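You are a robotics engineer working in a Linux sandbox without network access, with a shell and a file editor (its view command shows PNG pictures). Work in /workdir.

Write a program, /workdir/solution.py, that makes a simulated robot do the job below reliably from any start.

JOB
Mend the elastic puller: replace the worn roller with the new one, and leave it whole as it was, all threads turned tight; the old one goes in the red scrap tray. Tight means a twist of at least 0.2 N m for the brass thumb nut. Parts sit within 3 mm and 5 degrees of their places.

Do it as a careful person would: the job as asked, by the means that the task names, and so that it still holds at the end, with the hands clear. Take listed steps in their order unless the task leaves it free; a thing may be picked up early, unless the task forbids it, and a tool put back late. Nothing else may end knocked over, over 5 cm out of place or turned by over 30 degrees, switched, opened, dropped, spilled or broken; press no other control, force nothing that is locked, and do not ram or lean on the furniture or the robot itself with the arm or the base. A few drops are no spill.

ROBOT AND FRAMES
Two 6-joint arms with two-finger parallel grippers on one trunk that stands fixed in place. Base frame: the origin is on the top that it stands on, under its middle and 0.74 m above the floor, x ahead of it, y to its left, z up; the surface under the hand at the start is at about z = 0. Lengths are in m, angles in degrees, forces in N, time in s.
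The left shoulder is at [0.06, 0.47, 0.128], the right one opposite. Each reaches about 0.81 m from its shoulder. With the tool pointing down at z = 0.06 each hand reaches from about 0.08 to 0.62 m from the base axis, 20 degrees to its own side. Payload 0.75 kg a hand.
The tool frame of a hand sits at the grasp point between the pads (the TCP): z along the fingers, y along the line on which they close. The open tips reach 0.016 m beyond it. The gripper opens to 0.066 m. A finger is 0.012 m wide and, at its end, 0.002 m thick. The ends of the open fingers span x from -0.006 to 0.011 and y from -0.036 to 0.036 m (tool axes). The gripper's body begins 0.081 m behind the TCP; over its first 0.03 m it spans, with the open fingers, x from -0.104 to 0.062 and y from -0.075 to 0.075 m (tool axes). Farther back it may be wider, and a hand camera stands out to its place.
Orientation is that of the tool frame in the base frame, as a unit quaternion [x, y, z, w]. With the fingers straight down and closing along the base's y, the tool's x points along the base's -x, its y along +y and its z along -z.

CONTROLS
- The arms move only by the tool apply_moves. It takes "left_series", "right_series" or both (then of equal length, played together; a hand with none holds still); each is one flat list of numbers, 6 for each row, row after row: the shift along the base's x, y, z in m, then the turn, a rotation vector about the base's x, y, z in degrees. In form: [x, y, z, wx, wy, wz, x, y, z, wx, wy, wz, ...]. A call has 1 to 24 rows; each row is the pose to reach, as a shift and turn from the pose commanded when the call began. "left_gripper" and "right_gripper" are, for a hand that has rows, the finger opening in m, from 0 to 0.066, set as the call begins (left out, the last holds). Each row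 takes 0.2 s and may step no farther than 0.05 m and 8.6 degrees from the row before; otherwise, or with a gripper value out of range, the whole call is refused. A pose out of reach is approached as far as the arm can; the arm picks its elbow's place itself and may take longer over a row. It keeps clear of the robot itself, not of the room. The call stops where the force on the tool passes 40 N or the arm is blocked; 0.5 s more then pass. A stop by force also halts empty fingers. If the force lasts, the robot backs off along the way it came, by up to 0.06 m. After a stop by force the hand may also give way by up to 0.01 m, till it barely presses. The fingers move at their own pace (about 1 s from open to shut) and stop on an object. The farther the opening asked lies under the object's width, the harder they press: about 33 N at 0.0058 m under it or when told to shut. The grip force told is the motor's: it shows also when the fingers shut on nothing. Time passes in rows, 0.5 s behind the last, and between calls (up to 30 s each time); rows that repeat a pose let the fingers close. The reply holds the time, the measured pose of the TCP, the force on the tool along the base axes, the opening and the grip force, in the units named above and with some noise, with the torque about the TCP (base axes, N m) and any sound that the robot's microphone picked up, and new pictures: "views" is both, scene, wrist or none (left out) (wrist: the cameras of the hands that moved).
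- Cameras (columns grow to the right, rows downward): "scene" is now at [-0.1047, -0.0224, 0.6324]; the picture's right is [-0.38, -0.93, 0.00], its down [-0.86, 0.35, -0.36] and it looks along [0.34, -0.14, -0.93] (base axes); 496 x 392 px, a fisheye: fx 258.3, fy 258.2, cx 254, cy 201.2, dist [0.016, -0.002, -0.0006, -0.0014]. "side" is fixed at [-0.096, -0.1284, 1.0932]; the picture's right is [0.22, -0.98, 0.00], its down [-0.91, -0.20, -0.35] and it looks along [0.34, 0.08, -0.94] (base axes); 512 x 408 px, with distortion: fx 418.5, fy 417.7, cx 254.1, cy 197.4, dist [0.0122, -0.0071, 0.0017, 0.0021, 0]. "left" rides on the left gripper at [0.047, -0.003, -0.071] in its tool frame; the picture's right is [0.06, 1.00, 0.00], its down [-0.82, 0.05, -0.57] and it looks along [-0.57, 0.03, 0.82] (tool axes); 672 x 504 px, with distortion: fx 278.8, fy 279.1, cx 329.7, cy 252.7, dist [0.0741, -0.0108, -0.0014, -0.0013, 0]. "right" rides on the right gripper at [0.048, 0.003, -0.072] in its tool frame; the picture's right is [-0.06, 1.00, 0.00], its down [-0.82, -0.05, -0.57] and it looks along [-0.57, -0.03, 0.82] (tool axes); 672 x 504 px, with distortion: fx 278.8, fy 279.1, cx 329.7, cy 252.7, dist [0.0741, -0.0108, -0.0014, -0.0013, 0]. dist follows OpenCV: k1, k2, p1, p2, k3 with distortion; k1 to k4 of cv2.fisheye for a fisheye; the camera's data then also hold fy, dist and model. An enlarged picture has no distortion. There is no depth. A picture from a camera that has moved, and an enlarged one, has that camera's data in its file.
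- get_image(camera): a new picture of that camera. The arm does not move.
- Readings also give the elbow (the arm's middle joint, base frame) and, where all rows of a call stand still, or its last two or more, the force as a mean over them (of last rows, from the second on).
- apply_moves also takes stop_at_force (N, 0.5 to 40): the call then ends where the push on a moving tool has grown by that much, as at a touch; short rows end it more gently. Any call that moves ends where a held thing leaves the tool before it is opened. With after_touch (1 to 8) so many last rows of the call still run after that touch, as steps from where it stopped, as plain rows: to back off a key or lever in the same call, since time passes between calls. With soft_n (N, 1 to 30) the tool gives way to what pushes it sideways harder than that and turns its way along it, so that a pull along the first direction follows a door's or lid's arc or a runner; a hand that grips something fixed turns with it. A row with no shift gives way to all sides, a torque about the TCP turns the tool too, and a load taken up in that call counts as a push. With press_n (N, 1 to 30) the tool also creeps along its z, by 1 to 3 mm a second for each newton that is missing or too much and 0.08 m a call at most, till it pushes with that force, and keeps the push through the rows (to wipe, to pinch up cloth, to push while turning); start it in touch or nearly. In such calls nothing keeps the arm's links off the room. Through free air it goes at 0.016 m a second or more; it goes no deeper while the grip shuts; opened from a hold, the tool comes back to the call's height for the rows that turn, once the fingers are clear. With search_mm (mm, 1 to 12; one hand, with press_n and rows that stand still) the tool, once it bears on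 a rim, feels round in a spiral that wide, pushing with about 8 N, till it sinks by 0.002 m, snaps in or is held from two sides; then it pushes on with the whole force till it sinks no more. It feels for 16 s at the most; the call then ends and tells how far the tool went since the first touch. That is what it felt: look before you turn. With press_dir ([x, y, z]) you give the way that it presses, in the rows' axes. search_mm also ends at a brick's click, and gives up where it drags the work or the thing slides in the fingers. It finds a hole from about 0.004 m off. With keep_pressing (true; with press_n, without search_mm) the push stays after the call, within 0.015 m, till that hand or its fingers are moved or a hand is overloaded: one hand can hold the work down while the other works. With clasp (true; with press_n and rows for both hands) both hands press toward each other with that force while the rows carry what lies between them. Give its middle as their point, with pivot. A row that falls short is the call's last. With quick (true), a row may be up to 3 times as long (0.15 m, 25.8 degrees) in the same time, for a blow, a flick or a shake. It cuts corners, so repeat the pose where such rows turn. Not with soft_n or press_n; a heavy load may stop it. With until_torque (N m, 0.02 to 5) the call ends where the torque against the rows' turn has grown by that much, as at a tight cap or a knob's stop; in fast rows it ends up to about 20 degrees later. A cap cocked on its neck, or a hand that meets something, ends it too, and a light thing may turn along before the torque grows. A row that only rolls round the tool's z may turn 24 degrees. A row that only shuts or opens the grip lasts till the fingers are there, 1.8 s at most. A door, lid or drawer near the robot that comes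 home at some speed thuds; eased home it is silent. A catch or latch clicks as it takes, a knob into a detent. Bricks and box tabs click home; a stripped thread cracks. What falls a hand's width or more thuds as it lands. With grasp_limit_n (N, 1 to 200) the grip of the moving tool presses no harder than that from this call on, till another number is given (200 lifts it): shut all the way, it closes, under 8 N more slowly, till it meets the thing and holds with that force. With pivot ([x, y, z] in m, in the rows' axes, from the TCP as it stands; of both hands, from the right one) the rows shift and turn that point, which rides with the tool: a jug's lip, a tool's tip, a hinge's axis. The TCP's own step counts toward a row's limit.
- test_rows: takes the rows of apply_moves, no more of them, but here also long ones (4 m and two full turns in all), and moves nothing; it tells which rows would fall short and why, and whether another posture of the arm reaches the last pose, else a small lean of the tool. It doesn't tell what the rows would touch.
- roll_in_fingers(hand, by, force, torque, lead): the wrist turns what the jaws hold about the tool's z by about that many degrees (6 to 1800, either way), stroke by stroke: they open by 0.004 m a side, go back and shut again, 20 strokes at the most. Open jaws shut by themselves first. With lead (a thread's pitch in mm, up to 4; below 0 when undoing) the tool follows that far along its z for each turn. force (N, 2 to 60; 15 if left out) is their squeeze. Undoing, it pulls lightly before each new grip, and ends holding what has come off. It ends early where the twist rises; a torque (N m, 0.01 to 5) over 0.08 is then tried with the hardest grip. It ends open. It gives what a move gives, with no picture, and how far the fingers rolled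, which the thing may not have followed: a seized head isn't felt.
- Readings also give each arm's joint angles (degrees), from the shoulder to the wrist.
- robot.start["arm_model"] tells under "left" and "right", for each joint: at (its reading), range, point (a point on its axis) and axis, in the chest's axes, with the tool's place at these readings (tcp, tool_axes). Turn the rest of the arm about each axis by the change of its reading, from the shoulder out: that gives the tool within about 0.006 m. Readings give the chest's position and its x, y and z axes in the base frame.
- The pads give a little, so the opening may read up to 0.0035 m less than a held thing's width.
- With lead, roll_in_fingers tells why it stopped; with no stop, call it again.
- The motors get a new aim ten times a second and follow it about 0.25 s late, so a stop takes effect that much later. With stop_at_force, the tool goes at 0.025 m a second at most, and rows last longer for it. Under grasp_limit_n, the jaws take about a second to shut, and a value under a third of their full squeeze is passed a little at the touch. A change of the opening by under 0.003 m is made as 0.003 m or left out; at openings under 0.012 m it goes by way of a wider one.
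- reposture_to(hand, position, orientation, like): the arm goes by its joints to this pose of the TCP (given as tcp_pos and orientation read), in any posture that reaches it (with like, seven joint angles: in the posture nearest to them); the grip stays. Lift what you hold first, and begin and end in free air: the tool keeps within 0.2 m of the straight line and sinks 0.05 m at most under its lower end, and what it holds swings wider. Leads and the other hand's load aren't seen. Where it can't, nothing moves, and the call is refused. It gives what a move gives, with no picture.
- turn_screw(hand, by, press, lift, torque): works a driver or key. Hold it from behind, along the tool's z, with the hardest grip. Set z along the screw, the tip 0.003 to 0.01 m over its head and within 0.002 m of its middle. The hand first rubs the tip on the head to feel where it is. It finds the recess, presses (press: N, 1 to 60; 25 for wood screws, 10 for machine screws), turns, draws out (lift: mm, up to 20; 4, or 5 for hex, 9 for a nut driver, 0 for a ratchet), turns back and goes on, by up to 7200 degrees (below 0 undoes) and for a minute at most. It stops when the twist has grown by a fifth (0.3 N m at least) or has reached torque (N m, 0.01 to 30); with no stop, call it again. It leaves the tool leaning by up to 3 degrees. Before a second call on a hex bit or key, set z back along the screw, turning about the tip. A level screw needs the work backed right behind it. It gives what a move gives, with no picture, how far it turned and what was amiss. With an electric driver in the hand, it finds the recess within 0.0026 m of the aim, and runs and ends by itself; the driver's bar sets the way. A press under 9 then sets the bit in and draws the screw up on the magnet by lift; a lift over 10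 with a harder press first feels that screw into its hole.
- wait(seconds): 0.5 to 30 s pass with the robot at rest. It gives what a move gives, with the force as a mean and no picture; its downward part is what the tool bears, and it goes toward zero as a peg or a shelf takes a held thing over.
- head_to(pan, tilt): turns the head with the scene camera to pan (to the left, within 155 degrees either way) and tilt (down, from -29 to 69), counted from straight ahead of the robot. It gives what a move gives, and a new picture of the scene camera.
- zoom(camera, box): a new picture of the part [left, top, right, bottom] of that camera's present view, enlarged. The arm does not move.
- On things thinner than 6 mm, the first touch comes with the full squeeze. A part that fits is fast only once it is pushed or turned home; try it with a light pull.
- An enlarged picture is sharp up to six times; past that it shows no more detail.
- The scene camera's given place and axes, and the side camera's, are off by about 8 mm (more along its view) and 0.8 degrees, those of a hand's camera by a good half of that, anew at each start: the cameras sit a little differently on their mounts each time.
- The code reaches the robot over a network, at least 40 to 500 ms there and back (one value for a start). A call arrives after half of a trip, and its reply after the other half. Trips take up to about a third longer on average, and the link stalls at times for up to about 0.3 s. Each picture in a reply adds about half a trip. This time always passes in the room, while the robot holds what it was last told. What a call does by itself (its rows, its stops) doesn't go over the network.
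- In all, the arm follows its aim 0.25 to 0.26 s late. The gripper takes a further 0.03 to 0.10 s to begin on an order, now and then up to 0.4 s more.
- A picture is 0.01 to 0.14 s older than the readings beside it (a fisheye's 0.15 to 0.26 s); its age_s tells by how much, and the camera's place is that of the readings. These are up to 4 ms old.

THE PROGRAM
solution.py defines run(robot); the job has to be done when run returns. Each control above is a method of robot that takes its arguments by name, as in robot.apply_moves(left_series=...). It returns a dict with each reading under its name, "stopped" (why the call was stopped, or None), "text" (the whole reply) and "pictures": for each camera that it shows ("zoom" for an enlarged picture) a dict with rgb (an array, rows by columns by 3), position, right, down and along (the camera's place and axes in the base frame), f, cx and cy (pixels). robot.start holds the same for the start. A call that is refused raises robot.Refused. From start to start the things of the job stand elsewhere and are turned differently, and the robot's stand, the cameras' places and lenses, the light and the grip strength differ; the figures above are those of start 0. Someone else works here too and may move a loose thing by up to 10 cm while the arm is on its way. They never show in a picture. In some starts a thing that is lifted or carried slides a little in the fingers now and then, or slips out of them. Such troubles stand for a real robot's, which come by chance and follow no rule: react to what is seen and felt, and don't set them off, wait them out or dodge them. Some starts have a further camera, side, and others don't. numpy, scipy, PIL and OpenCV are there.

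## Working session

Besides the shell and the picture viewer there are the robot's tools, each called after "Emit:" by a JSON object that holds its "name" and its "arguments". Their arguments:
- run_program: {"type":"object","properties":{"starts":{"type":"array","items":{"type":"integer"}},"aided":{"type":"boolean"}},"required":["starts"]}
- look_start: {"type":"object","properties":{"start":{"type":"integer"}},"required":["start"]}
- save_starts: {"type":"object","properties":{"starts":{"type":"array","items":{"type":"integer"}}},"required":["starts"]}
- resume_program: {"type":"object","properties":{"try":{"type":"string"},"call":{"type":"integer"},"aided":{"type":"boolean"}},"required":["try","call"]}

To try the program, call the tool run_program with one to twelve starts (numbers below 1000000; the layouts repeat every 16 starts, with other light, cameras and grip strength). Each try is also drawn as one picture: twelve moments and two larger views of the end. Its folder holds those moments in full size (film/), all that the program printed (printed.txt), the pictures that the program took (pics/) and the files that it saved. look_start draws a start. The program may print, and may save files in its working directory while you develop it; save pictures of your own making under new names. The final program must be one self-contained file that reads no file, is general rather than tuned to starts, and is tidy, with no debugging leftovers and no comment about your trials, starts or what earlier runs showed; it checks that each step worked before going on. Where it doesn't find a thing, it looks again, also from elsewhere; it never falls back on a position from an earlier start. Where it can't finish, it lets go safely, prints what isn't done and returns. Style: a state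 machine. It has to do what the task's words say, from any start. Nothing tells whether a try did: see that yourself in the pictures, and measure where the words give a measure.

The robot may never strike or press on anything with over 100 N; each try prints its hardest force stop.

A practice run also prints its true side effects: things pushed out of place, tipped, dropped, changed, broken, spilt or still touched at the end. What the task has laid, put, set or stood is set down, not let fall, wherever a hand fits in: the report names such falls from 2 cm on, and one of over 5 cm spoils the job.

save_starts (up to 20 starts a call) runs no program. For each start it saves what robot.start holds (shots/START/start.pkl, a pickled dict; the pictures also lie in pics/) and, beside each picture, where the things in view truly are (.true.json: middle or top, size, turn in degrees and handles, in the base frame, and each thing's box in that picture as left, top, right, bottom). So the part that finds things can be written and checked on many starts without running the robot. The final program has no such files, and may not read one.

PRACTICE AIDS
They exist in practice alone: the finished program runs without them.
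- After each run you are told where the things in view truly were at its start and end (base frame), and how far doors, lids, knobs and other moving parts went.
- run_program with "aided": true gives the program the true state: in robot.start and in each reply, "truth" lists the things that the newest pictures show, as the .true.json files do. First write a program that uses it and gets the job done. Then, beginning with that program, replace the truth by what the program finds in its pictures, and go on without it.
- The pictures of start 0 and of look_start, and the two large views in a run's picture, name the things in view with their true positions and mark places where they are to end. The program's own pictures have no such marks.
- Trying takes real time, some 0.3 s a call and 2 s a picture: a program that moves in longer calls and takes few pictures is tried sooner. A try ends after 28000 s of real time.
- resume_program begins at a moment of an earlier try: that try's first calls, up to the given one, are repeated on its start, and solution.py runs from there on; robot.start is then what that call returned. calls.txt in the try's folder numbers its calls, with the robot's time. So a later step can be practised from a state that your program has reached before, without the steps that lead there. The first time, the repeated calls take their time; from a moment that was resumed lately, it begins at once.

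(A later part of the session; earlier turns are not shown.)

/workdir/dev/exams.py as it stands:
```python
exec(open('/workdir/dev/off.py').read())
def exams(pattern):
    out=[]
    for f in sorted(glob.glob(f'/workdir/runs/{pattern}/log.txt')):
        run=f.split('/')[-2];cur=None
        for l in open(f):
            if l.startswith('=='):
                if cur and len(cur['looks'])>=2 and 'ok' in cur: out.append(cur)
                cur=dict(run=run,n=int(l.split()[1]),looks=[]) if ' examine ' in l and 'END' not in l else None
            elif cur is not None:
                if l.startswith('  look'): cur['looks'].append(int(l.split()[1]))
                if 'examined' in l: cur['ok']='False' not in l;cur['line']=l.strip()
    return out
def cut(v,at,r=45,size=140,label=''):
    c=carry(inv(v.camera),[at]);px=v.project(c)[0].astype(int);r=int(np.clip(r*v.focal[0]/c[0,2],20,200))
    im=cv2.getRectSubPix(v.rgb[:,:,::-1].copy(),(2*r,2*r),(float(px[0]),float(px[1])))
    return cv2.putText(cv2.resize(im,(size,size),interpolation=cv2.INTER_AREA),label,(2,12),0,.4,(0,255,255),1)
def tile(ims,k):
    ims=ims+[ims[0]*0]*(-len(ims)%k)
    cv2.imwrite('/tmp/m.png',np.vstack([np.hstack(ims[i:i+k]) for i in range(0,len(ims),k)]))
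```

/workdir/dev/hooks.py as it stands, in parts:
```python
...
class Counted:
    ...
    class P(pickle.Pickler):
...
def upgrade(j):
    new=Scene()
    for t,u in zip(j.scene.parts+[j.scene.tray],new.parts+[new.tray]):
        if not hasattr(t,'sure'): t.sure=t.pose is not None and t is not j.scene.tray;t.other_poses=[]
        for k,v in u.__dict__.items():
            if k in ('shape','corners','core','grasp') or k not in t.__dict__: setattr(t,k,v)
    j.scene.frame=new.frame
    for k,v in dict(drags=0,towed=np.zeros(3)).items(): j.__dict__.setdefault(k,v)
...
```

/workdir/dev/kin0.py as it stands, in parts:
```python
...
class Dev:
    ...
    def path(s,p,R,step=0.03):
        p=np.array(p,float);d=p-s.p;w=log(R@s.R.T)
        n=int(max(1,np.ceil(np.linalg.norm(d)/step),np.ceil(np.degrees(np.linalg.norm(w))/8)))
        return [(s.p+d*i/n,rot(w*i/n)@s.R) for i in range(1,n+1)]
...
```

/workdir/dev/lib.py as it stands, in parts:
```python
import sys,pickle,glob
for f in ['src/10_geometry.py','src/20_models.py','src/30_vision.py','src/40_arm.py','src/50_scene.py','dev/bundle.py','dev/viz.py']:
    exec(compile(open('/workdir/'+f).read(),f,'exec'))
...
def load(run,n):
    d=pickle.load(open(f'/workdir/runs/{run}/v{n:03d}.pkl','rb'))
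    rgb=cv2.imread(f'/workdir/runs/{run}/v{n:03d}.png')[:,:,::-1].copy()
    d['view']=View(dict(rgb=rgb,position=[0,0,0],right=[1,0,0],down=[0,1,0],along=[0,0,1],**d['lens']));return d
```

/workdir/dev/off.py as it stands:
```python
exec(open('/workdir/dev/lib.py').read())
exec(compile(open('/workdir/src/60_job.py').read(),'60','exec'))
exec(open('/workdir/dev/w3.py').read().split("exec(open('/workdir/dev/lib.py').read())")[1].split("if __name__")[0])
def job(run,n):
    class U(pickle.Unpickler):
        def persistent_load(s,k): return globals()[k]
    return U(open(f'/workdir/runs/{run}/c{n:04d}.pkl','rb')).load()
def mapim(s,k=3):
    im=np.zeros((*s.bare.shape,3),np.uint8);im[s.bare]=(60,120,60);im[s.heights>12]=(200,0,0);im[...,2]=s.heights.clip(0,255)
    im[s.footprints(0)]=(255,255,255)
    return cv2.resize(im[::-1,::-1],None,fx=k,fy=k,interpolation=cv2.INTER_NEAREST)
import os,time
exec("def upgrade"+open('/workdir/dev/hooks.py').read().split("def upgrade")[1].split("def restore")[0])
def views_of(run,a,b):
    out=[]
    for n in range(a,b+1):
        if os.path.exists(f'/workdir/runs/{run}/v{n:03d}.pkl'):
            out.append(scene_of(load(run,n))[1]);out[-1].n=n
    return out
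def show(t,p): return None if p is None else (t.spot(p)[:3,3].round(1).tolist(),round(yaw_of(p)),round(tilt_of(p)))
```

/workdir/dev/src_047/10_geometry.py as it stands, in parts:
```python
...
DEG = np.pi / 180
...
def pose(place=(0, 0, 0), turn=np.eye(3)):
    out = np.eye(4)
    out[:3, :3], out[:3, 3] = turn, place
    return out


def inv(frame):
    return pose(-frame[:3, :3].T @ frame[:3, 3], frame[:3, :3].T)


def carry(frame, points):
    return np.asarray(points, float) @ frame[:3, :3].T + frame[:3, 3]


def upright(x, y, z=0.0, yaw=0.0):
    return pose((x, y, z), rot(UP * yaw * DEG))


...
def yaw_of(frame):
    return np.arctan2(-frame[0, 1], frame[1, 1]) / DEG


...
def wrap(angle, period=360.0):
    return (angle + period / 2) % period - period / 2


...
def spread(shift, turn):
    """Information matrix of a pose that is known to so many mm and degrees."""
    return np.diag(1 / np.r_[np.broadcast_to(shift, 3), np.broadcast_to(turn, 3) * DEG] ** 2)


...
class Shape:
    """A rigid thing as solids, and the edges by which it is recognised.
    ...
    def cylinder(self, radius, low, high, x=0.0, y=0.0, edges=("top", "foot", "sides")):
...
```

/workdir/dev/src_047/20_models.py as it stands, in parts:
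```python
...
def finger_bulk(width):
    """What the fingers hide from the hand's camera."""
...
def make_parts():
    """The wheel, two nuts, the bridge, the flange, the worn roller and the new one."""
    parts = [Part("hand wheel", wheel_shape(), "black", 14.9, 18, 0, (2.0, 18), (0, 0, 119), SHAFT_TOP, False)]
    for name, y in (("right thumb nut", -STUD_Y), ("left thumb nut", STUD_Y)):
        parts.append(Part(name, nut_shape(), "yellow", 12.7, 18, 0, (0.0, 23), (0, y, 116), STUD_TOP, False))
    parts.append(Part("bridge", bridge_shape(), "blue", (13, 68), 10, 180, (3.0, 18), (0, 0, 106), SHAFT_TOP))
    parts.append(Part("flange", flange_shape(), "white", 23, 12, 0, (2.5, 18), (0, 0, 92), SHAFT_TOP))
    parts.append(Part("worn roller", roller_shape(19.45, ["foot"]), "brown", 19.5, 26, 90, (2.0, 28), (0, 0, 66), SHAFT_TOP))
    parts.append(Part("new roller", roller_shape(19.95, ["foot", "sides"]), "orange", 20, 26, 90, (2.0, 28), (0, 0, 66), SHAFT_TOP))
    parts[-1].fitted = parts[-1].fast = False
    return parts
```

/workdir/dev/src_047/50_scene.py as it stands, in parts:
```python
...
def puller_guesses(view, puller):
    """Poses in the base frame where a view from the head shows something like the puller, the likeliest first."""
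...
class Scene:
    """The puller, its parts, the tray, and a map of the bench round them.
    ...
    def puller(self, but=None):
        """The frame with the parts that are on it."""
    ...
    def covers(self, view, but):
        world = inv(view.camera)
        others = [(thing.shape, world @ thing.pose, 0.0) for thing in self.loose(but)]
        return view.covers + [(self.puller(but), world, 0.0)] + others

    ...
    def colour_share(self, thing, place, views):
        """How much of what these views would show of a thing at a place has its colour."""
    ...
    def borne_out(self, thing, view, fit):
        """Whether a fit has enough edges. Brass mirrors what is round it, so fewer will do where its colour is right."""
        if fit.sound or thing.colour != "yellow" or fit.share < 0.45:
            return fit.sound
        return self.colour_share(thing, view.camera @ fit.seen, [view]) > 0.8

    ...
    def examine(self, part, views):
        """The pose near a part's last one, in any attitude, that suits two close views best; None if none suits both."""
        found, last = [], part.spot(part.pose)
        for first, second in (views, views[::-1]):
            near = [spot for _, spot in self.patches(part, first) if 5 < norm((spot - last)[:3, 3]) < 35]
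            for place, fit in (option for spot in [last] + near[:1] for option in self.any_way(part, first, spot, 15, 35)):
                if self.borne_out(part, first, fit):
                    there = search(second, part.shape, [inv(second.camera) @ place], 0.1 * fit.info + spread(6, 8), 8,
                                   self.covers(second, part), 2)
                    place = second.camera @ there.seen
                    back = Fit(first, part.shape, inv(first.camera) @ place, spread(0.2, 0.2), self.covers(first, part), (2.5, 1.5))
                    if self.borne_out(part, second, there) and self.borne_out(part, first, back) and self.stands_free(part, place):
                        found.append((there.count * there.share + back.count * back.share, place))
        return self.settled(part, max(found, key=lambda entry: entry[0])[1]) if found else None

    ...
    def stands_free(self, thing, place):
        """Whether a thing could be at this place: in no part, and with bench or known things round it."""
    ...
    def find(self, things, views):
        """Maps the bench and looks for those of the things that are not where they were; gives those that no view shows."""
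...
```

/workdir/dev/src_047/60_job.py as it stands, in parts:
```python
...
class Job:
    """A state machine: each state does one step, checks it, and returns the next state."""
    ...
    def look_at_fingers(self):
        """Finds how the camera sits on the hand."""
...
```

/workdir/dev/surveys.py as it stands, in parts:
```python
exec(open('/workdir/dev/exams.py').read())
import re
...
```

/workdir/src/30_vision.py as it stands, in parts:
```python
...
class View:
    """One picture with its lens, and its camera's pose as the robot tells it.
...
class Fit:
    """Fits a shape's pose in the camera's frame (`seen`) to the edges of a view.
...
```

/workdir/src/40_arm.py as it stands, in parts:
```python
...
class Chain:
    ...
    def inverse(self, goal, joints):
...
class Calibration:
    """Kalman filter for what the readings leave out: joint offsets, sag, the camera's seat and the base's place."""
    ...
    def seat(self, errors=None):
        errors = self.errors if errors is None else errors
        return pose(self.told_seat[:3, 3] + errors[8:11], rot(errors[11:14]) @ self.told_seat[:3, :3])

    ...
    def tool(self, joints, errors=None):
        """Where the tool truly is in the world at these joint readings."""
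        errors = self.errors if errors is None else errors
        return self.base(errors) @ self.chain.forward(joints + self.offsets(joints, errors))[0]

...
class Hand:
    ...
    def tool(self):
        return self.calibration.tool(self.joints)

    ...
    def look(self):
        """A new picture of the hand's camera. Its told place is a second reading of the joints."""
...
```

```bash
cd /workdir && cat runs/047_start318/pics/007_right.json; echo; ls runs/047_start318/pics/*right.png | sed 's/.*pics.//;s/_right.png//' | tr '\n' ' '; echo; sed -n 1,8p runs/047_start318/calls.txt | cut -c1-200
cat > dev/replay318.py <<'E'
exec(open('/workdir/dev/exams.py').read())
import json
RUN='/workdir/runs/047_start318/pics'
def pic(n,cam='right'):
    d=json.load(open(f'{RUN}/{n:03d}_{cam}.json'));d['rgb']=cv2.imread(f'{RUN}/{n:03d}_{cam}.png')[:,:,::-1].copy();return d
class R:
    start=pickle.load(open('/workdir/shots/318/start.pkl','rb'))
j=Job(R);h=j.hand;s=j.scene
def at(n,width=66):
    v=View(pic(n));t=v.told@inv(h.calibration.told_seat)
    head=np.arctan2(*(carry(t,h.chain.wrist)-h.chain.points[1])[1::-1])/DEG
    h.joints=h.chain.inverse(t,np.r_[head,10,80,0,85,wrap(head-yaw_of(t))]*DEG);h.reply=dict(h.reply,right_width=width/1000)
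    h.look=lambda: v
g=puller_guesses(View(pic(1,'scene')),s.puller())
h.calibration=Calibration(h.chain,h.calibration.told_seat,inv(g[0]))
nums=sorted(int(os.path.basename(f).split('_')[0]) for f in glob.glob(RUN+'/*right.png'))[1:]
at(nums[0]);print(j.look_at_fingers());at(nums[1]);print(j.look(70,range(-15,16,3)).fit.share)
for n in nums[2:7]: at(n);print(n,j.look(20).fit.share)
at(nums[7]);j.look_at_fingers()
views=[]
for n in nums[8:15]: at(n);views.append(j.look(8))
base=h.calibration.base();s.robot=Shape().cylinder(55,0,700,*base[:2,3])
print(s.find([s.tray,j.new],views))
def view(n):
    at(n);v=h.look();tool=inv(h.calibration.seat());v.fingers=v.covers=[(finger_bulk(66),tool,1.5)];v.camera=h.tool@h.calibration.seat();return v
E
cat > /tmp/t1.py <<'E'
exec(open('/workdir/dev/replay318.py').read())
ims=[]
for a,b in ((480,483),(544,547),(608,611),(731,734),(987,990)):
    for n in (a,b):
        v=view(n);print(n,h.tool[:3,3],carry(inv(base),h.tool[:3,3]),yaw_of(h.tool));ims.append(cv2.resize(v.rgb[:,:,::-1],(336,252)))
tile(ims,4)
E
python3 /tmp/t1.py
```

```text
{"position": [0.2179, -0.1154, 0.3577], "right": [0.0637, 0.9979, -0.0097], "down": [0.8197, -0.0468, 0.5709], "along": [0.5694, -0.0443, -0.8209], "f": 278.8, "cx": 329.7, "cy": 252.7, "fy": 279.1, "dist": [0.0741, -0.0108, -0.0014, -0.0013, 0], "model": "radial", "age_s": 0.03}
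000 006 007 010 012 015 017 021 022 028 031 033 036 040 042 045 052 056 061 073 078 080 090 095 1002 1006 1010 1012 1014 1016 1019 1021 1023 1025 1027 1029 1031 1034 1036 1038 1043 1045 1051 1054 1059 1062 1067 1074 1077 1081 1083 1085 1087 1090 1092 1094 1096 1098 1101 1103 1106 1108 1110 1115 1118 1123 1130 1133 1137 1139 1141 1143 1146 1148 1150 1153 1155 1157 1159 1162 1164 1166 1171 1174 1178 1180 1184 1187 1194 1197 1201 1203 1206 1208 1211 1213 1215 1217 1219 1221 1223 1226 1228 1230 1235 1237 1241 1244 1248 1252 1258 1261 1265 1267 1269 1271 1274 1276 1278 1280 1282 1284 1286 1289 1291 1293 1298 1301 1307 1310 1315 1318 1325 1328 1332 1335 1338 1341 1344 1347 1349 1351 1354 1357 1359 1362 1365 1368 1374 1377 1434 1440 195 198 200 209 213 311 320 323 327 330 332 334 337 339 341 346 348 354 358 364 367 372 374 376 378 381 383 385 390 393 400 404 408 410 412 414 417 419 421 428 431 437 440 445 447 449 451 454 456 458 461 463 465 467 470 472 474 480 483 488 495 499 503 505 507 509 512 514 516 519 521 523 525 528 530 532 538 540 544 547 552 560 563 567 569 571 573 576 578 580 583 585 587 589 592 594 596 602 604 608 611 615 618 624 628 632 634 636 638 641 643 645 647 649 651 654 657 659 661 666 668 672 676 681 684 690 693 697 699 701 703 706 708 710 713 715 717 719 722 724 726 731 734 740 747 750 754 756 758 760 763 765 767 769 771 773 776 779 781 783 788 791 796 798 803 806 813 816 820 822 824 826 829 831 833 835 837 839 842 845 847 849 854 856 861 865 870 877 880 884 886 888 890 893 895 897 899 901 903 905 908 910 912 918 920 925 929 934 940 943 947 949 951 953 956 958 960 963 965 967 969 972 974 976 981 983 987 990 995 
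1 1.5 s head_to
2 5.8 s reposture_to
3 8.2 s apply_moves
4 12.2 s apply_moves
5 12.3 s get_image
6 12.9 s get_image
7 17.7 s apply_moves
8 17.8 s get_image
True
0.832419019487564
10 0.8148913330619457
12 0.8136115299539504
15 0.8825590192448194
17 0.8524830964813062
21 0.7773896650834518
[]
480 [-102.28  104.93   67.28] [197.98  -3.84  66.44] 59.45828972774828
483 [-73.04 111.36  72.18] [227.15   2.84  71.42] 150.03988115213983
544 [-99.61 102.5   66.77] [200.67  -6.25  65.95] 60.08672409303195
547 [-70.62 109.44  70.1 ] [229.59   0.94  69.35] 149.6539961448757
608 [-104.03  101.9    66.33] [196.26  -6.88  65.49] 60.34386292096973
611 [-73.04 108.34  72.13] [227.17  -0.17  71.38] 149.8176703471673
731 [-99.3  105.07  75.47] [200.93  -3.66  74.64] 59.67407579842931
734 [-71.26 103.63  70.54] [228.99  -4.87  69.81] 150.11518459867935
987 [-100.8   101.25   71.36] [199.47  -7.49  70.53] 60.34999360647825
990 [-73.58 104.4   71.12] [226.67  -4.12  70.37] 149.65210669164208
```

View /tmp/m.png

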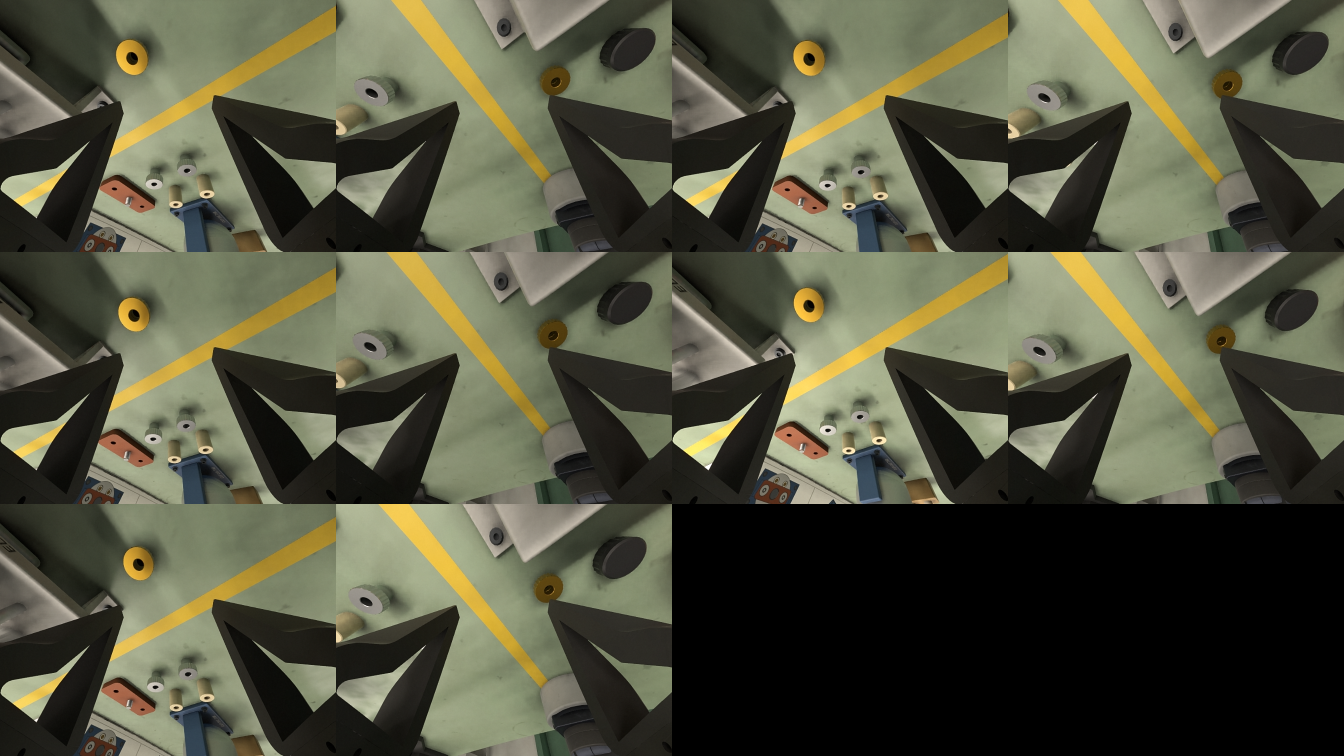

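```bash
cd /workdir && cat > /tmp/t2.py <<'E'
exec(open('/workdir/dev/replay318.py').read())
nut=j.nuts[0]
for p in (j.wheel,*j.nuts): p.fitted=False;p.pose=None
log=[]
_b=Scene.borne_out
def b(s,t,v,f):
    r=_b(s,t,v,f)
    if r: log.append((round(f.share,2),round(f.all_round,2),round(f.count),round(s.colour_share(t,v.camera@f.seen,[v]),2)))
    return r
Scene.borne_out=b
for a,c in ((480,483),(544,547),(608,611),(731,734),(987,990)):
    vs=[view(a)];t1=h.tool;vs.append(view(c));t2=h.tool
    p=(t1@pose((-20,0,0)))[:3,3];q=(t2@pose((-20,0,0)))[:3,3];print(p,q)
    nut.pose=upright(*p[:2],0,0);log.clear()
    r=s.examine(nut,vs);print(a,show(nut,r),log)
E
python3 /tmp/t2.py; grep -n "enough" src/20_models.py src/10_geometry.py
```

```text
True
0.832419019487564
10 0.8148913330619457
12 0.8136115299539504
15 0.8825590192448194
17 0.8524830964813062
21 0.7773896650834518
[]
[-92.11 122.15  67.32] [-90.36 121.35  72.08]
480 ([-86.4, 143.4, -27.3], -90, 114) [(np.float64(0.58), np.float64(0.0), 88, np.float64(0.83)), (np.float64(0.66), np.float64(0.0), 92, np.float64(1.0)), (np.float64(0.63), np.float64(0.0), 95, np.float64(1.0)), (np.float64(0.6), np.float64(0.0), 90, np.float64(0.83)), (np.float64(0.68), np.float64(0.0), 102, np.float64(1.0)), (np.float64(0.58), np.float64(0.0), 86, np.float64(0.83)), (np.float64(0.59), np.float64(0.0), 69, np.float64(1.0)), (np.float64(0.52), np.float64(0.0), 52, np.float64(1.0)), (np.float64(0.64), np.float64(0.0), 86, np.float64(1.0)), (np.float64(0.68), np.float64(0.0), 102, np.float64(1.0)), (np.float64(0.56), np.float64(0.0), 93, np.float64(1.0))]
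[-89.63 119.83  66.67] [-87.88 119.55  70.08]
544 ([-83.8, 144.2, -28.3], -89, 115) [(np.float64(0.59), np.float64(0.0), 89, np.float64(0.83)), (np.float64(0.6), np.float64(0.01), 89, np.float64(0.83)), (np.float64(0.6), np.float64(0.0), 90, np.float64(0.83)), (np.float64(0.68), np.float64(0.0), 102, np.float64(1.0)), (np.float64(0.46), np.float64(0.0), 59, np.float64(1.0)), (np.float64(0.58), np.float64(0.0), 86, np.float64(0.83)), (np.float64(0.58), np.float64(0.0), 65, np.float64(1.0)), (np.float64(0.56), np.float64(0.0), 84, np.float64(0.83)), (np.float64(0.59), np.float64(0.0), 68, np.float64(1.0)), (np.float64(0.68), np.float64(0.0), 102, np.float64(1.0)), (np.float64(0.55), np.float64(0.0), 92, np.float64(1.0))]
[-94.13 119.28  66.2 ] [-90.33 118.39  72.08]
608 None [(np.float64(0.6), np.float64(0.0), 89, np.float64(0.83)), (np.float64(0.68), np.float64(0.0), 101, np.float64(1.0)), (np.float64(0.49), np.float64(0.0), 74, np.float64(1.0)), (np.float64(0.6), np.float64(0.0), 90, np.float64(0.83)), (np.float64(0.68), np.float64(0.0), 102, np.float64(1.0)), (np.float64(0.58), np.float64(0.0), 86, np.float64(0.83)), (np.float64(0.54), np.float64(0.0), 57, np.float64(1.0)), (np.float64(0.5), np.float64(0.0), 54, np.float64(1.0)), (np.float64(0.59), np.float64(0.0), 68, np.float64(1.0)), (np.float64(0.62), np.float64(0.0), 78, np.float64(1.0)), (np.float64(0.68), np.float64(0.0), 102, np.float64(1.0))]
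[-89.2  122.33  75.54] [-88.6  113.6   70.54]
731 ([-80.1, 143.0, -26.9], -89, 113) [(np.float64(0.59), np.float64(0.0), 88, np.float64(0.83)), (np.float64(0.61), np.float64(0.0), 74, np.float64(1.0)), (np.float64(0.65), np.float64(0.0), 98, np.float64(1.0)), (np.float64(0.59), np.float64(0.0), 89, np.float64(0.83)), (np.float64(0.58), np.float64(0.0), 86, np.float64(0.83)), (np.float64(0.68), np.float64(0.0), 102, np.float64(1.0)), (np.float64(0.54), np.float64(0.0), 80, np.float64(0.83)), (np.float64(0.67), np.float64(0.0), 99, np.float64(1.0)), (np.float64(0.68), np.float64(0.0), 101, np.float64(1.0)), (np.float64(0.62), np.float64(0.0), 79, np.float64(1.0)), (np.float64(0.68), np.float64(0.0), 103, np.float64(1.0)), (np.float64(0.46), np.float64(0.0), 59, np.float64(1.0))]
[-90.91 118.63  71.28] [-90.84 114.51  71.12]
987 None [(np.float64(0.59), np.float64(0.0), 88, np.float64(0.83)), (np.float64(0.61), np.float64(0.0), 91, np.float64(0.83)), (np.float64(0.68), np.float64(0.0), 101, np.float64(1.0)), (np.float64(0.64), np.float64(0.0), 95, np.float64(1.0)), (np.float64(0.6), np.float64(0.0), 90, np.float64(0.83)), (np.float64(0.68), np.float64(0.0), 101, np.float64(1.0)), (np.float64(0.57), np.float64(0.0), 86, np.float64(0.83)), (np.float64(0.59), np.float64(0.0), 68, np.float64(1.0)), (np.float64(0.57), np.float64(0.0), 87, np.float64(0.83))]
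src/20_models.py:33:    shape = Shape(plain=True, marks=[0], enough=0.42).ring(4.3, 0)
src/20_models.py:51:    shape = Shape(plain=True, enough=0.42).cylinder(23.0, 0.4, 11.3, edges=["foot", "sides"])
src/10_geometry.py:123:    A fit is sound if it finds more than the share `enough` of those edges.
src/10_geometry.py:126:    def __init__(self, plain=False, marks=(), enough=0.6):
src/10_geometry.py:128:        self.plain, self.marks, self.enough = plain, marks, enough
```

```bash
cd /workdir && nproc && cat > /tmp/t3.py <<'E'
exec(open('/workdir/dev/exams.py').read())
from multiprocessing import Pool
E=[e for e in exams('04[0-9]_*')+exams('03[0-9]_*') if 'thumb nut' in e['line']]
print(len(E))
log=[]
_b=Scene.borne_out
def work(e):
  try:
    j=job(e['run'],e['n']);upgrade(j);s=j.scene;s.built={};p=j.part
    vs=views_of(e['run'],e['looks'][-2],e['looks'][-1])
    if len(vs)!=2: return None
    r=s.examine(p,vs)
    if r is None: return (e['run'],e['n'],e['ok'],None)
    fs=[Fit(v,p.shape,inv(v.camera)@r,spread(1,1),s.covers(v,p),(4,2.5,1.5)) for v in vs]
    return (e['run'],e['n'],e['ok'],show(p,r),[(round(float(f.share),2),round(float(f.all_round),2)) for f in fs])
  except Exception as x: return (e['run'],e['n'],repr(x)[:80])
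with Pool(4) as P:
    for r in P.imap(work,E): print(r)
E
timeout 570 python3 /tmp/t3.py
```

```text
2
271
('041_start132', 540, True, ([-153.2, -159.2, 0.0], 0, 0), [(0.91, 0.76), (0.95, 0.85)])
('041_start133', 308, True, ([5.8, 16.4, 115.8], 1, 180), [(0.78, 0.71), (0.8, 0.74)])
('041_start133', 347, True, ([-92.4, -137.7, 0.0], 118, 60), [(0.87, 0.71), (0.9, 0.84)])
('041_start133', 375, True, ([-94.3, -126.3, 0.0], -2, 0), [(0.94, 0.85), (0.94, 0.85)])
('041_start133', 741, True, ([-95.1, -142.8, 0.0], -103, 89), [(0.81, 0.74), (0.79, 0.65)])
('041_start133', 775, True, ([-97.7, 56.3, 0.0], -135, 89), [(0.88, 0.79), (0.7, 0.58)])
('041_start133', 804, True, ([-96.8, 55.1, 0.0], -134, 89), [(0.86, 0.78), (0.68, 0.63)])
('041_start133', 841, True, ([-97.7, 55.3, 0.0], -45, 0), [(0.93, 0.84), (0.94, 0.84)])
('041_start133', 891, True, ([-175.9, 17.4, 0.0], -5, 0), [(0.94, 0.86), (0.87, 0.78)])
('041_start134', 628, True, ([-36.2, -252.5, 0.0], 4, 0), [(0.94, 0.84), (0.96, 0.9)])
('042_start212', 282, True, ([-370.6, -81.0, 0.0], -92, 90), [(0.88, 0.82), (0.8, 0.67)])
('042_start212', 314, True, ([-97.1, 53.7, 0.0], -149, 88), [(0.83, 0.7), (0.73, 0.65)])
('042_start212', 351, True, ([-98.2, 56.3, 0.0], -171, 0), [(0.95, 0.87), (0.94, 0.85)])
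('042_start212', 653, True, ([16.0, -150.4, 0.0], 28, 92), [(0.74, 0.68), (0.9, 0.8)])
('042_start212', 685, False, None)
('042_start212', 735, True, ([-56.5, -45.1, 0.0], -164, 91), [(0.71, 0.62), (0.66, 0.53)])
('042_start212', 765, True, ([-109.1, -13.4, 0.0], -71, 0), [(0.94, 0.87), (0.82, 0.73)])
('042_start213', 184, True, ([-176.3, -249.7, 0.0], 23, 58), [(0.99, 0.94), (0.94, 0.89)])
('042_start213', 229, True, ([-98.9, 52.9, 0.0], 45, 0), [(0.95, 0.91), (0.96, 0.9)])
('042_start215', 356, True, ([120.9, -192.2, 0.0], -76, 60), [(0.86, 0.8), (0.9, 0.69)])
('042_start215', 372, True, ([113.8, -199.6, 0.0], -92, 88), [(0.85, 0.65), (0.72, 0.65)])
('042_start215', 394, True, ([113.9, -199.8, 0.0], -93, 89), [(0.91, 0.72), (0.72, 0.67)])
('042_start215', 409, True, ([113.8, -199.8, 0.0], -93, 89), [(0.88, 0.72), (0.76, 0.71)])
('042_start215', 426, True, ([105.9, -199.4, 0.0], -95, 89), [(0.86, 0.68), (0.75, 0.71)])
('042_start215', 455, True, ([-110.4, 33.1, 0.0], -150, 89), [(0.89, 0.83), (0.84, 0.78)])
('042_start215', 489, True, ([-69.7, -131.3, 0.0], 88, 0), [(0.94, 0.84), (0.95, 0.89)])
('042_start215', 651, True, ([-192.5, -107.8, 4.0], -3, 180), [(0.85, 0.74), (0.86, 0.8)])
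('042_start215', 674, True, ([-191.7, -108.0, 4.0], 153, 180), [(0.84, 0.74), (0.89, 0.78)])
('042_start215', 695, True, ([-184.6, -92.3, 4.0], -108, 180), [(0.88, 0.85), (0.88, 0.8)])
('042_start215', 718, True, ([-172.3, -85.3, 4.0], 98, 180), [(0.85, 0.76), (0.87, 0.81)])
('042_start215', 739, True, ([-191.7, -106.4, 4.0], 154, 180), [(0.82, 0.77), (0.86, 0.82)])
('042_start215', 759, True, ([-176.5, -101.5, 4.0], -158, 180), [(0.85, 0.74), (0.9, 0.85)])
('042_start215', 782, True, ([-168.8, -85.8, 4.0], 141, 180), [(0.85, 0.81), (0.88, 0.81)])
('042_start215', 803, True, ([-191.2, -104.9, 4.0], 0, 180), [(0.81, 0.76), (0.89, 0.86)])
('042_start215', 825, True, ([-176.1, -112.2, 4.0], 0, 180), [(0.82, 0.79), (0.85, 0.75)])
('042_start215', 846, True, ([-167.2, -116.0, 4.0], -1, 180), [(0.86, 0.75), (0.91, 0.8)])
('042_start215', 872, True, ([-188.5, -109.5, 4.0], 149, 180), [(0.89, 0.86), (0.86, 0.81)])
('042_start215', 893, True, ([-180.8, -93.0, 4.0], 6, 180), [(0.89, 0.85), (0.89, 0.82)])
('042_start215', 923, True, ([-191.0, -108.0, 4.0], -56, 180), [(0.85, 0.79), (0.89, 0.87)])
('042_start215', 943, True, ([-176.2, -101.9, 4.0], -176, 180), [(0.82, 0.72), (0.91, 0.85)])
('042_start215', 965, True, ([-190.2, -107.7, 4.0], 147, 180), [(0.86, 0.81), (0.91, 0.89)])
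('042_start215', 991, True, ([-175.2, -101.4, 4.0], -158, 180), [(0.8, 0.71), (0.9, 0.84)])
('042_start215', 1017, True, ([-190.4, -108.8, 4.0], -152, 180), [(0.88, 0.77), (0.86, 0.75)])
('042_start215', 1042, True, ([-182.7, -93.5, 4.0], -2, 180), [(0.87, 0.83), (0.89, 0.82)])
('042_start215', 1068, True, ([-192.1, -107.0, 4.0], 151, 180), [(0.81, 0.78), (0.87, 0.83)])
('042_start215', 1091, True, ([-177.7, -114.3, 4.0], -109, 180), [(0.84, 0.79), (0.82, 0.72)])
('042_start215', 1159, True, ([-169.9, -118.1, 4.0], -156, 180), [(0.86, 0.77), (0.89, 0.86)])
('042_start215', 1182, True, ([-185.2, -111.5, 4.0], 3, 180), [(0.87, 0.79), (0.87, 0.8)])
('042_start215', 1206, True, ([-177.9, -95.1, 4.0], -52, 180), [(0.88, 0.83), (0.9, 0.82)])
('042_start215', 1228, True, ([-188.5, -109.9, 4.0], -3, 180), [(0.81, 0.77), (0.9, 0.87)])
('042_start215', 1250, True, ([-175.3, -102.6, 4.0], 2, 180), [(0.87, 0.83), (0.91, 0.86)])
('042_start215', 1278, True, ([-189.1, -110.4, 4.0], -60, 180), [(0.86, 0.76), (0.84, 0.75)])
('042_start215', 1299, True, ([-174.5, -104.4, 4.0], -6, 180), [(0.87, 0.82), (0.9, 0.85)])
('042_start215', 1320, True, ([-189.1, -111.7, 4.0], -1, 180), [(0.84, 0.73), (0.86, 0.78)])
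('042_start215', 1342, True, ([-184.0, -94.7, 4.0], 157, 180), [(0.9, 0.87), (0.89, 0.83)])
('042_start215', 1364, True, ([-190.3, -110.3, 4.0], 4, 180), [(0.77, 0.72), (0.9, 0.86)])
('042_start215', 1387, True, ([-175.8, -116.3, 4.0], 145, 180), [(0.82, 0.69), (0.91, 0.87)])
('042_start215', 1412, True, ([-161.3, -123.6, 4.0], 151, 180), [(0.82, 0.75), (0.9, 0.87)])
('042_start215', 1437, True, ([-187.9, -112.8, 4.0], -149, 180), [(0.88, 0.77), (0.87, 0.81)])
('042_start215', 1459, True, ([-184.2, -95.0, 4.0], 0, 180), [(0.89, 0.85), (0.89, 0.84)])
('042_start215', 1482, True, ([-189.6, -112.8, 4.0], 4, 180), [(0.79, 0.73), (0.87, 0.81)])
('042_start215', 1503, True, ([-177.3, -103.0, 4.0], -153, 180), [(0.88, 0.83), (0.89, 0.85)])
('042_start215', 1525, True, ([-163.6, -93.1, 4.0], 156, 180), [(0.86, 0.79), (0.87, 0.83)])
('042_start215', 1549, True, ([-188.5, -111.4, 4.0], 51, 180), [(0.76, 0.67), (0.89, 0.78)])
('042_start215', 1569, True, ([-184.3, -94.0, 4.0], 53, 180), [(0.88, 0.84), (0.88, 0.8)])
('042_start215', 1592, True, ([-189.5, -112.7, 4.0], 51, 180), [(0.77, 0.72), (0.88, 0.83)])
('042_start215', 1613, True, ([-172.8, -115.2, 4.0], -106, 180), [(0.85, 0.75), (0.89, 0.85)])
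('042_start216', 661, True, ([-27.5, -154.1, 0.0], 178, 0), [(0.93, 0.84), (0.71, 0.54)])
('042_start216', 856, True, ([-190.6, -4.7, 0.0], 172, 60), [(0.86, 0.81), (0.83, 0.79)])
('042_start217', 201, True, ([17.9, -213.1, 0.0], -24, 60), [(0.79, 0.7), (0.87, 0.76)])
('042_start217', 233, True, ([-105.3, -103.8, 0.0], 141, 0), [(0.97, 0.91), (0.96, 0.87)])
('042_start217', 774, False, None)
('042_start217', 782, False, None)
('042_start217', 789, False, None)
('042_start217', 838, False, None)
('042_start217', 930, False, None)
('042_start217', 980, False, None)
('042_start217', 1030, False, None)
('042_start217', 1080, False, None)
('042_start217', 1087, False, None)
('042_start217', 1136, False, None)
('042_start217', 1185, False, None)
('042_start217', 1193, False, None)
('042_start217', 1200, False, None)
('042_start217', 1291, False, None)
('042_start217', 1340, False, None)
('042_start217', 1347, False, None)
('042_start217', 1354, False, None)
('042_start217', 1360, False, None)
('042_start217', 1409, False, None)
('042_start217', 1416, False, None)
('042_start217', 1422, False, None)
('042_start217', 1429, False, None)
('042_start217', 1478, False, None)
('042_start217', 1486, False, None)
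('042_start217', 1534, False, None)
('042_start217', 1542, False, None)
('042_start217', 1592, False, None)
('042_start217', 1599, False, None)
('042_start217', 1649, False, None)
('042_start217', 1656, False, None)
('042_start217', 1705, False, None)
('042_start217', 1713, False, None)
('042_start217', 1720, False, None)
('042_start218', 206, True, ([-59.3, -73.8, 0.0], 90, 64), [(0.64, 0.48), (0.72, 0.61)])
('042_start218', 225, True, ([-65.0, -74.4, 0.0], 116, 60), [(0.66, 0.56), (0.93, 0.85)])
('042_start218', 245, True, ([-65.0, -74.5, 0.0], 104, 61), [(0.77, 0.66), (0.93, 0.86)])
('042_start218', 262, True, ([-60.4, -85.6, 0.0], 106, 0), [(0.93, 0.84), (0.94, 0.84)])
('042_start218', 832, True, ([-248.5, 80.7, 0.0], -25, 89), [(0.75, 0.63), (0.74, 0.63)])
('042_start218', 873, True, ([-87.3, -115.0, 0.0], -156, 0), [(0.92, 0.82), (0.95, 0.86)])
('042_start220', 322, True, ([-4.2, 35.4, 116.0], 0, 0), [(0.93, 0.85), (1.0, 0.97)])
```

```bash
cd /workdir && sed -e "s/if 'thumb nut' in e\['line'\]\]/if 'thumb nut' not in e['line'] and e['ok']]/" -e 's/return (e\[.run.\],e\[.n.\],e\[.ok.\],show(p,r),/return (p.name,e["run"],e["n"],round(tilt_of(r)),/' -e 's/Pool(4)/Pool(2)/' -e 's/print(r)/print(r,flush=True)/' /tmp/t3.py > /tmp/t4.py && (timeout 560 python3 /tmp/t4.py > /tmp/t4.out; head -1 /tmp/t4.out; wc -l /tmp/t4.out; python3 - <<'E'
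rows=[]
for l in open('/tmp/t4.out').read().split('\n')[1:]:
    if not l or l=='None': continue
    r=eval(l)
    if len(r)==5: rows.append((max(a for _,a in r[4]),r))
    else: print(r)
for m,r in sorted(rows)[:12]: print(m,r)
E
)
```

```text
207
208 /tmp/t4.out
0.0 ('bridge', '042_start214', 324, 87, [(0.9, 0.0), (1.0, 0.0)])
0.0 ('bridge', '042_start214', 365, 87, [(0.93, 0.0), (1.0, 0.0)])
0.0 ('bridge', '042_start214', 427, 87, [(0.98, 0.0), (1.0, 0.0)])
0.0 ('bridge', '042_start214', 449, 87, [(0.93, 0.0), (1.0, 0.0)])
0.0 ('bridge', '042_start214', 470, 87, [(0.93, 0.0), (1.0, 0.0)])
0.0 ('bridge', '042_start214', 492, 87, [(0.97, 0.0), (1.0, 0.0)])
0.0 ('bridge', '042_start214', 557, 88, [(0.74, 0.0), (0.99, 0.0)])
0.0 ('bridge', '042_start214', 583, 87, [(0.8, 0.0), (1.0, 0.0)])
0.0 ('bridge', '042_start214', 604, 87, [(0.93, 0.0), (1.0, 0.0)])
0.0 ('bridge', '042_start214', 624, 87, [(0.9, 0.0), (1.0, 0.0)])
0.0 ('bridge', '042_start214', 687, 88, [(0.89, 0.0), (0.97, 0.0)])
0.0 ('bridge', '042_start214', 708, 87, [(0.95, 0.0), (1.0, 0.0)])
```

```bash
cd /workdir && python3 - <<'E'
rows=[]
for l in open('/tmp/t4.out').read().split('\n')[1:]:
    if not l or l=='None': continue
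    r=eval(l)
    if len(r)==5 and r[0]!='bridge': rows.append((max(a for _,a in r[4]),r))
print(len(rows))
for m,r in sorted(rows)[:8]: print(m,r)
E
sed -n 95,200p src/20_models.py; diff -rq dev/src_047 src
```

```text
136
0.57 ('flange', '032_start204', 1156, 0, [(0.63, 0.57), (0.7, 0.56)])
0.57 ('flange', '032_start204', 1170, 0, [(0.73, 0.56), (0.66, 0.57)])
0.58 ('flange', '032_start204', 1142, 0, [(0.73, 0.58), (0.68, 0.58)])
0.59 ('flange', '037_start204', 473, 0, [(0.7, 0.55), (0.71, 0.59)])
0.6 ('flange', '032_start204', 688, 0, [(0.67, 0.6), (0.69, 0.59)])
0.6 ('flange', '032_start204', 797, 0, [(0.68, 0.54), (0.7, 0.6)])
0.61 ('flange', '032_start204', 1184, 0, [(0.63, 0.58), (0.72, 0.61)])
0.62 ('flange', '032_start204', 1128, 0, [(0.73, 0.62), (0.7, 0.54)])

def hand_points(width):
    """Points on the skin of the fingers, the rail, the housing, the camera and the wrist, in the tool's frame."""
    points = [(x, y, z) for x in (-35, 35) for y in (-35, 35) for z in range(-230, -100, 20)]
    for side in (-1, 1):
        corners = finger_corners(width, side)
        for share in (0, 0.06, 0.13, 0.22, 0.33, 0.45, 0.6, 0.8, 1):
            ring = corners[:4] + share * (corners[4:] - corners[:4])
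            points += [*ring, *(ring + np.roll(ring, 1, 0)) / 2]
    for xs, ys, zs in (((-33, 33), (-75, 75), [-81]), ((-104, -45), (-28, 28), [-81, -125]), ((38, 62), (-12, 14), [-65])):
        xs, ys = (np.linspace(a, b, int((b - a) / 10) + 2) for a, b in (xs, ys))
        points += [(x, y, z) for x in xs for y in ys for z in zs]
    return np.array(points)


class Thing:
    """Something loose, which looks the same when turned by `period`.

    `pose` is where it was last seen, or None. Until that is `sure`, it may as well be at one of the `other_poses`.
    """

    def __init__(self, name, shape, colour, half, height, period):
        self.name, self.shape, self.colour = name, shape, colour
        self.half, self.height, self.period = np.broadcast_to(half, 2), height, period
        self.corners = np.vstack([solid.corners for solid in shape.solids])
        self.core = 0.8 * self.corners + 0.1 * height * UP
        self.pose, self.sure, self.other_poses, self.left_at = None, False, [], np.eye(4)

    def spot(self, place):
        """The level frame that lies under the thing's middle and touches it from below."""
        middle = carry(place, UP * self.height / 2)
        return upright(*middle[:2], carry(place, self.corners)[:, 2].min(), yaw_of(place))

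    def stood(self, attitude, spot):
        """The thing's pose when it stands on a spot in this attitude."""
        place = spot @ attitude
        return pose((spot - self.spot(place))[:3, 3]) @ place


class Part(Thing):
    """A part of the puller. It is gripped with the TCP at `grasp`; `home` is its place, on a pin that ends at `pin_top`.

    It is `fitted` while it is on that pin, `lift` over its place, and `fast` once it is seated or tight there.
    A `two_faced` one may go either side up.
    """

    def __init__(self, name, shape, colour, half, height, period, grasp, home, pin_top, two_faced=True):
        super().__init__(name, shape, colour, half, height, period)
        self.grasp, self.home, self.pin_top, self.two_faced = grasp, upright(*home), pin_top, two_faced
        self.width = 2 * self.half[0]
        self.opening = self.width + (9 if period == 90 else 12)
        self.fitted, self.lift, self.fast = True, 0.0, True

    def top_of(self, place):
        """Where fingertips that come down over its middle touch it."""
        middle, highest = self.spot(place)[:2, 3], carry(place, self.corners)[:, 2].max()
        points = np.array(list(product((-4, 0, 4), (-4, 0, 4), np.arange(highest, 0, -0.5)))) + [*middle, 0]
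        return np.r_[middle, points[self.shape.distance(carry(inv(place), points)) < 0.2, 2].max(initial=0)]

    def attitudes(self, step):
        """The ways in which it may lie, about `step` degrees apart, in groups of one tilt."""
        if self.period == 180:
            tilts = [tipped(pitch, (1, 0, 0)) for pitch in range(-60, 61, step)] + [tipped(roll) for roll in (-45, 45, 90)]
            return [[upright(0, 0, 0, yaw) @ tilt for yaw in range(-18, 19, 6)] for tilt in tilts]
        groups = [[upright(0, 0, 0, yaw) for yaw in range(0, self.period + 1, 6)]]
        for tilt in range(step, (90 if self.two_faced else 180) + 1, step):
            yaws = np.linspace(0, 360, 1 + int(360 * np.sin(tilt * DEG) / step), endpoint=False)
            groups.append([upright(0, 0, 0, yaw) @ tipped(tilt) for yaw in yaws])
        return groups

    def grasp_at(self, place, spin, swing=0.0):
        """The tool's pose for gripping the part at a place: turned by `spin` about its axis and by `swing` off that axis."""
        pad = np.array([PAD_X if abs(swing) > 1 else self.grasp[0], 0, PAD_Z])
        tool = place @ hand_down(0, 0, self.grasp[1] - PAD_Z, spin) @ tipped(swing) @ pose(-pad)
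        tips = carry(tool, [finger_corners(self.opening, side)[:4] for side in (-1, 1)])
        return raised(tool, max(0, self.spot(place)[2, 3] + 2 - tips[..., 2].min()))

    def grasps(self, place, leans):
        """Tool poses for gripping it with these leans: a list of (swing, poses), the smallest swing first."""
        if self.period == 180:
            spins = (-90, 90)
        elif abs(place[2, 2]) > 0.96:
            spins = range(-180, 180, 15)
        else:
            spins = np.arctan2(place[2, 1], place[2, 0]) / DEG + np.array([0, 180])
        groups = {}
        for spin in spins:
            for lean in leans:
                swing = wrap(lean - lean_of(place @ hand_down(0, 0, 0, spin)))
                groups.setdefault(5 * round(abs(swing) / 5), []).append(self.grasp_at(place, spin, swing))
        return sorted(groups.items())


def make_parts():
    """The wheel, two nuts, the bridge, the flange, the worn roller and the new one."""
    parts = [Part("hand wheel", wheel_shape(), "black", 14.9, 18, 0, (2.0, 18), (0, 0, 119), SHAFT_TOP, False)]
    for name, y in (("right thumb nut", -STUD_Y), ("left thumb nut", STUD_Y)):
        parts.append(Part(name, nut_shape(), "yellow", 12.7, 18, 0, (0.0, 23), (0, y, 116), STUD_TOP, False))
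    parts.append(Part("bridge", bridge_shape(), "blue", (13, 68), 10, 180, (3.0, 18), (0, 0, 106), SHAFT_TOP))
    parts.append(Part("flange", flange_shape(), "white", 23, 12, 0, (2.5, 18), (0, 0, 92), SHAFT_TOP))
    parts.append(Part("worn roller", roller_shape(19.45, ["foot"]), "brown", 19.5, 26, 90, (2.0, 28), (0, 0, 66), SHAFT_TOP))
    parts.append(Part("new roller", roller_shape(19.95, ["foot", "sides"]), "orange", 20, 26, 90, (2.0, 28), (0, 0, 66), SHAFT_TOP))
    parts[-1].fitted = parts[-1].fast = False
    return parts


Files dev/src_047/40_arm.py and src/40_arm.py differ
```

```bash
cd /workdir && python3 - <<'E'
p='src/50_scene.py';s=open(p).read()
old='''        """The pose near a part's last one, in any attitude, that suits two close views best; None if none suits both."""
'''
new='''        """The pose near a part's last one, in any attitude, that suits two close views best; None if none suits both.

        A round part has edges all round, which tells it from a stripe of tape.
        """
'''
assert old in s;s=s.replace(old,new)
old='''                    if self.borne_out(part, second, there) and self.borne_out(part, first, back) and self.stands_free(part, place):
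'''
new='''                    if part.period != 180 and max(there.all_round, back.all_round) < 0.2:
                        continue
                    if self.borne_out(part, second, there) and self.borne_out(part, first, back) and self.stands_free(part, place):
'''
assert old in s;s=s.replace(old,new)
open(p,'w').write(s)
E
python3 /tmp/t2.py | grep -E '^(480|544|608|731|987)' | cut -c1-40
sed -i 's/^E=\[e for e in exams.*/E=[e for e in exams("042_start21[238]")+exams("041_*") if e["ok"]][::2]/' /tmp/t4.py && timeout 500 python3 /tmp/t4.py | cut -c1-110
```

```text
480 None [(np.float64(0.58), np.float64(
544 None [(np.float64(0.59), np.float64(
608 None [(np.float64(0.6), np.float64(0
731 None [(np.float64(0.59), np.float64(
987 None [(np.float64(0.59), np.float64(
24
('new roller', '042_start212', 35, 0, [(0.95, 0.89), (0.88, 0.84)])
('left thumb nut', '042_start212', 314, 88, [(0.83, 0.7), (0.73, 0.65)])
('flange', '042_start212', 533, 0, [(0.78, 0.6), (0.92, 0.84)])
('right thumb nut', '042_start212', 735, 91, [(0.71, 0.62), (0.66, 0.53)])
('new roller', '042_start213', 35, 0, [(0.96, 0.91), (0.88, 0.78)])
('right thumb nut', '042_start213', 229, 0, [(0.95, 0.91), (0.96, 0.9)])
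('flange', '042_start213', 491, 0, [(0.88, 0.79), (0.95, 0.9)])
('hand wheel', '042_start213', 974, 0, [(0.92, 0.86), (0.9, 0.82)])
('hand wheel', '042_start218', 195, 0, [(0.84, 0.75), (0.87, 0.78)])
('right thumb nut', '042_start218', 225, 60, [(0.66, 0.56), (0.93, 0.85)])
('right thumb nut', '042_start218', 262, 0, [(0.93, 0.84), (0.94, 0.84)])
('right thumb nut', '042_start218', 832, 89, [(0.75, 0.63), (0.74, 0.63)])
('hand wheel', '042_start218', 1231, 0, [(0.76, 0.62), (0.87, 0.81)])
('new roller', '041_start127', 35, 0, [(0.81, 0.77), (0.95, 0.89)])
('new roller', '041_start129', 36, 0, [(0.91, 0.83), (0.97, 0.93)])
('flange', '041_start130', 422, 0, [(0.71, 0.59), (0.84, 0.72)])
('new roller', '041_start132', 36, 0, [(0.97, 0.92), (0.91, 0.82)])
('new roller', '041_start133', 35, 0, [(0.94, 0.88), (0.88, 0.81)])
('left thumb nut', '041_start133', 347, 60, [(0.87, 0.71), (0.9, 0.84)])
('left thumb nut', '041_start133', 741, 89, [(0.81, 0.74), (0.79, 0.65)])
('left thumb nut', '041_start133', 804, 89, [(0.86, 0.78), (0.68, 0.63)])
('left thumb nut', '041_start133', 891, 0, [(0.94, 0.86), (0.87, 0.78)])
('left thumb nut', '041_start134', 628, 0, [(0.94, 0.84), (0.96, 0.9)])
('new roller', '041_start139', 35, 0, [(0.84, 0.74), (0.98, 0.96)])
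```

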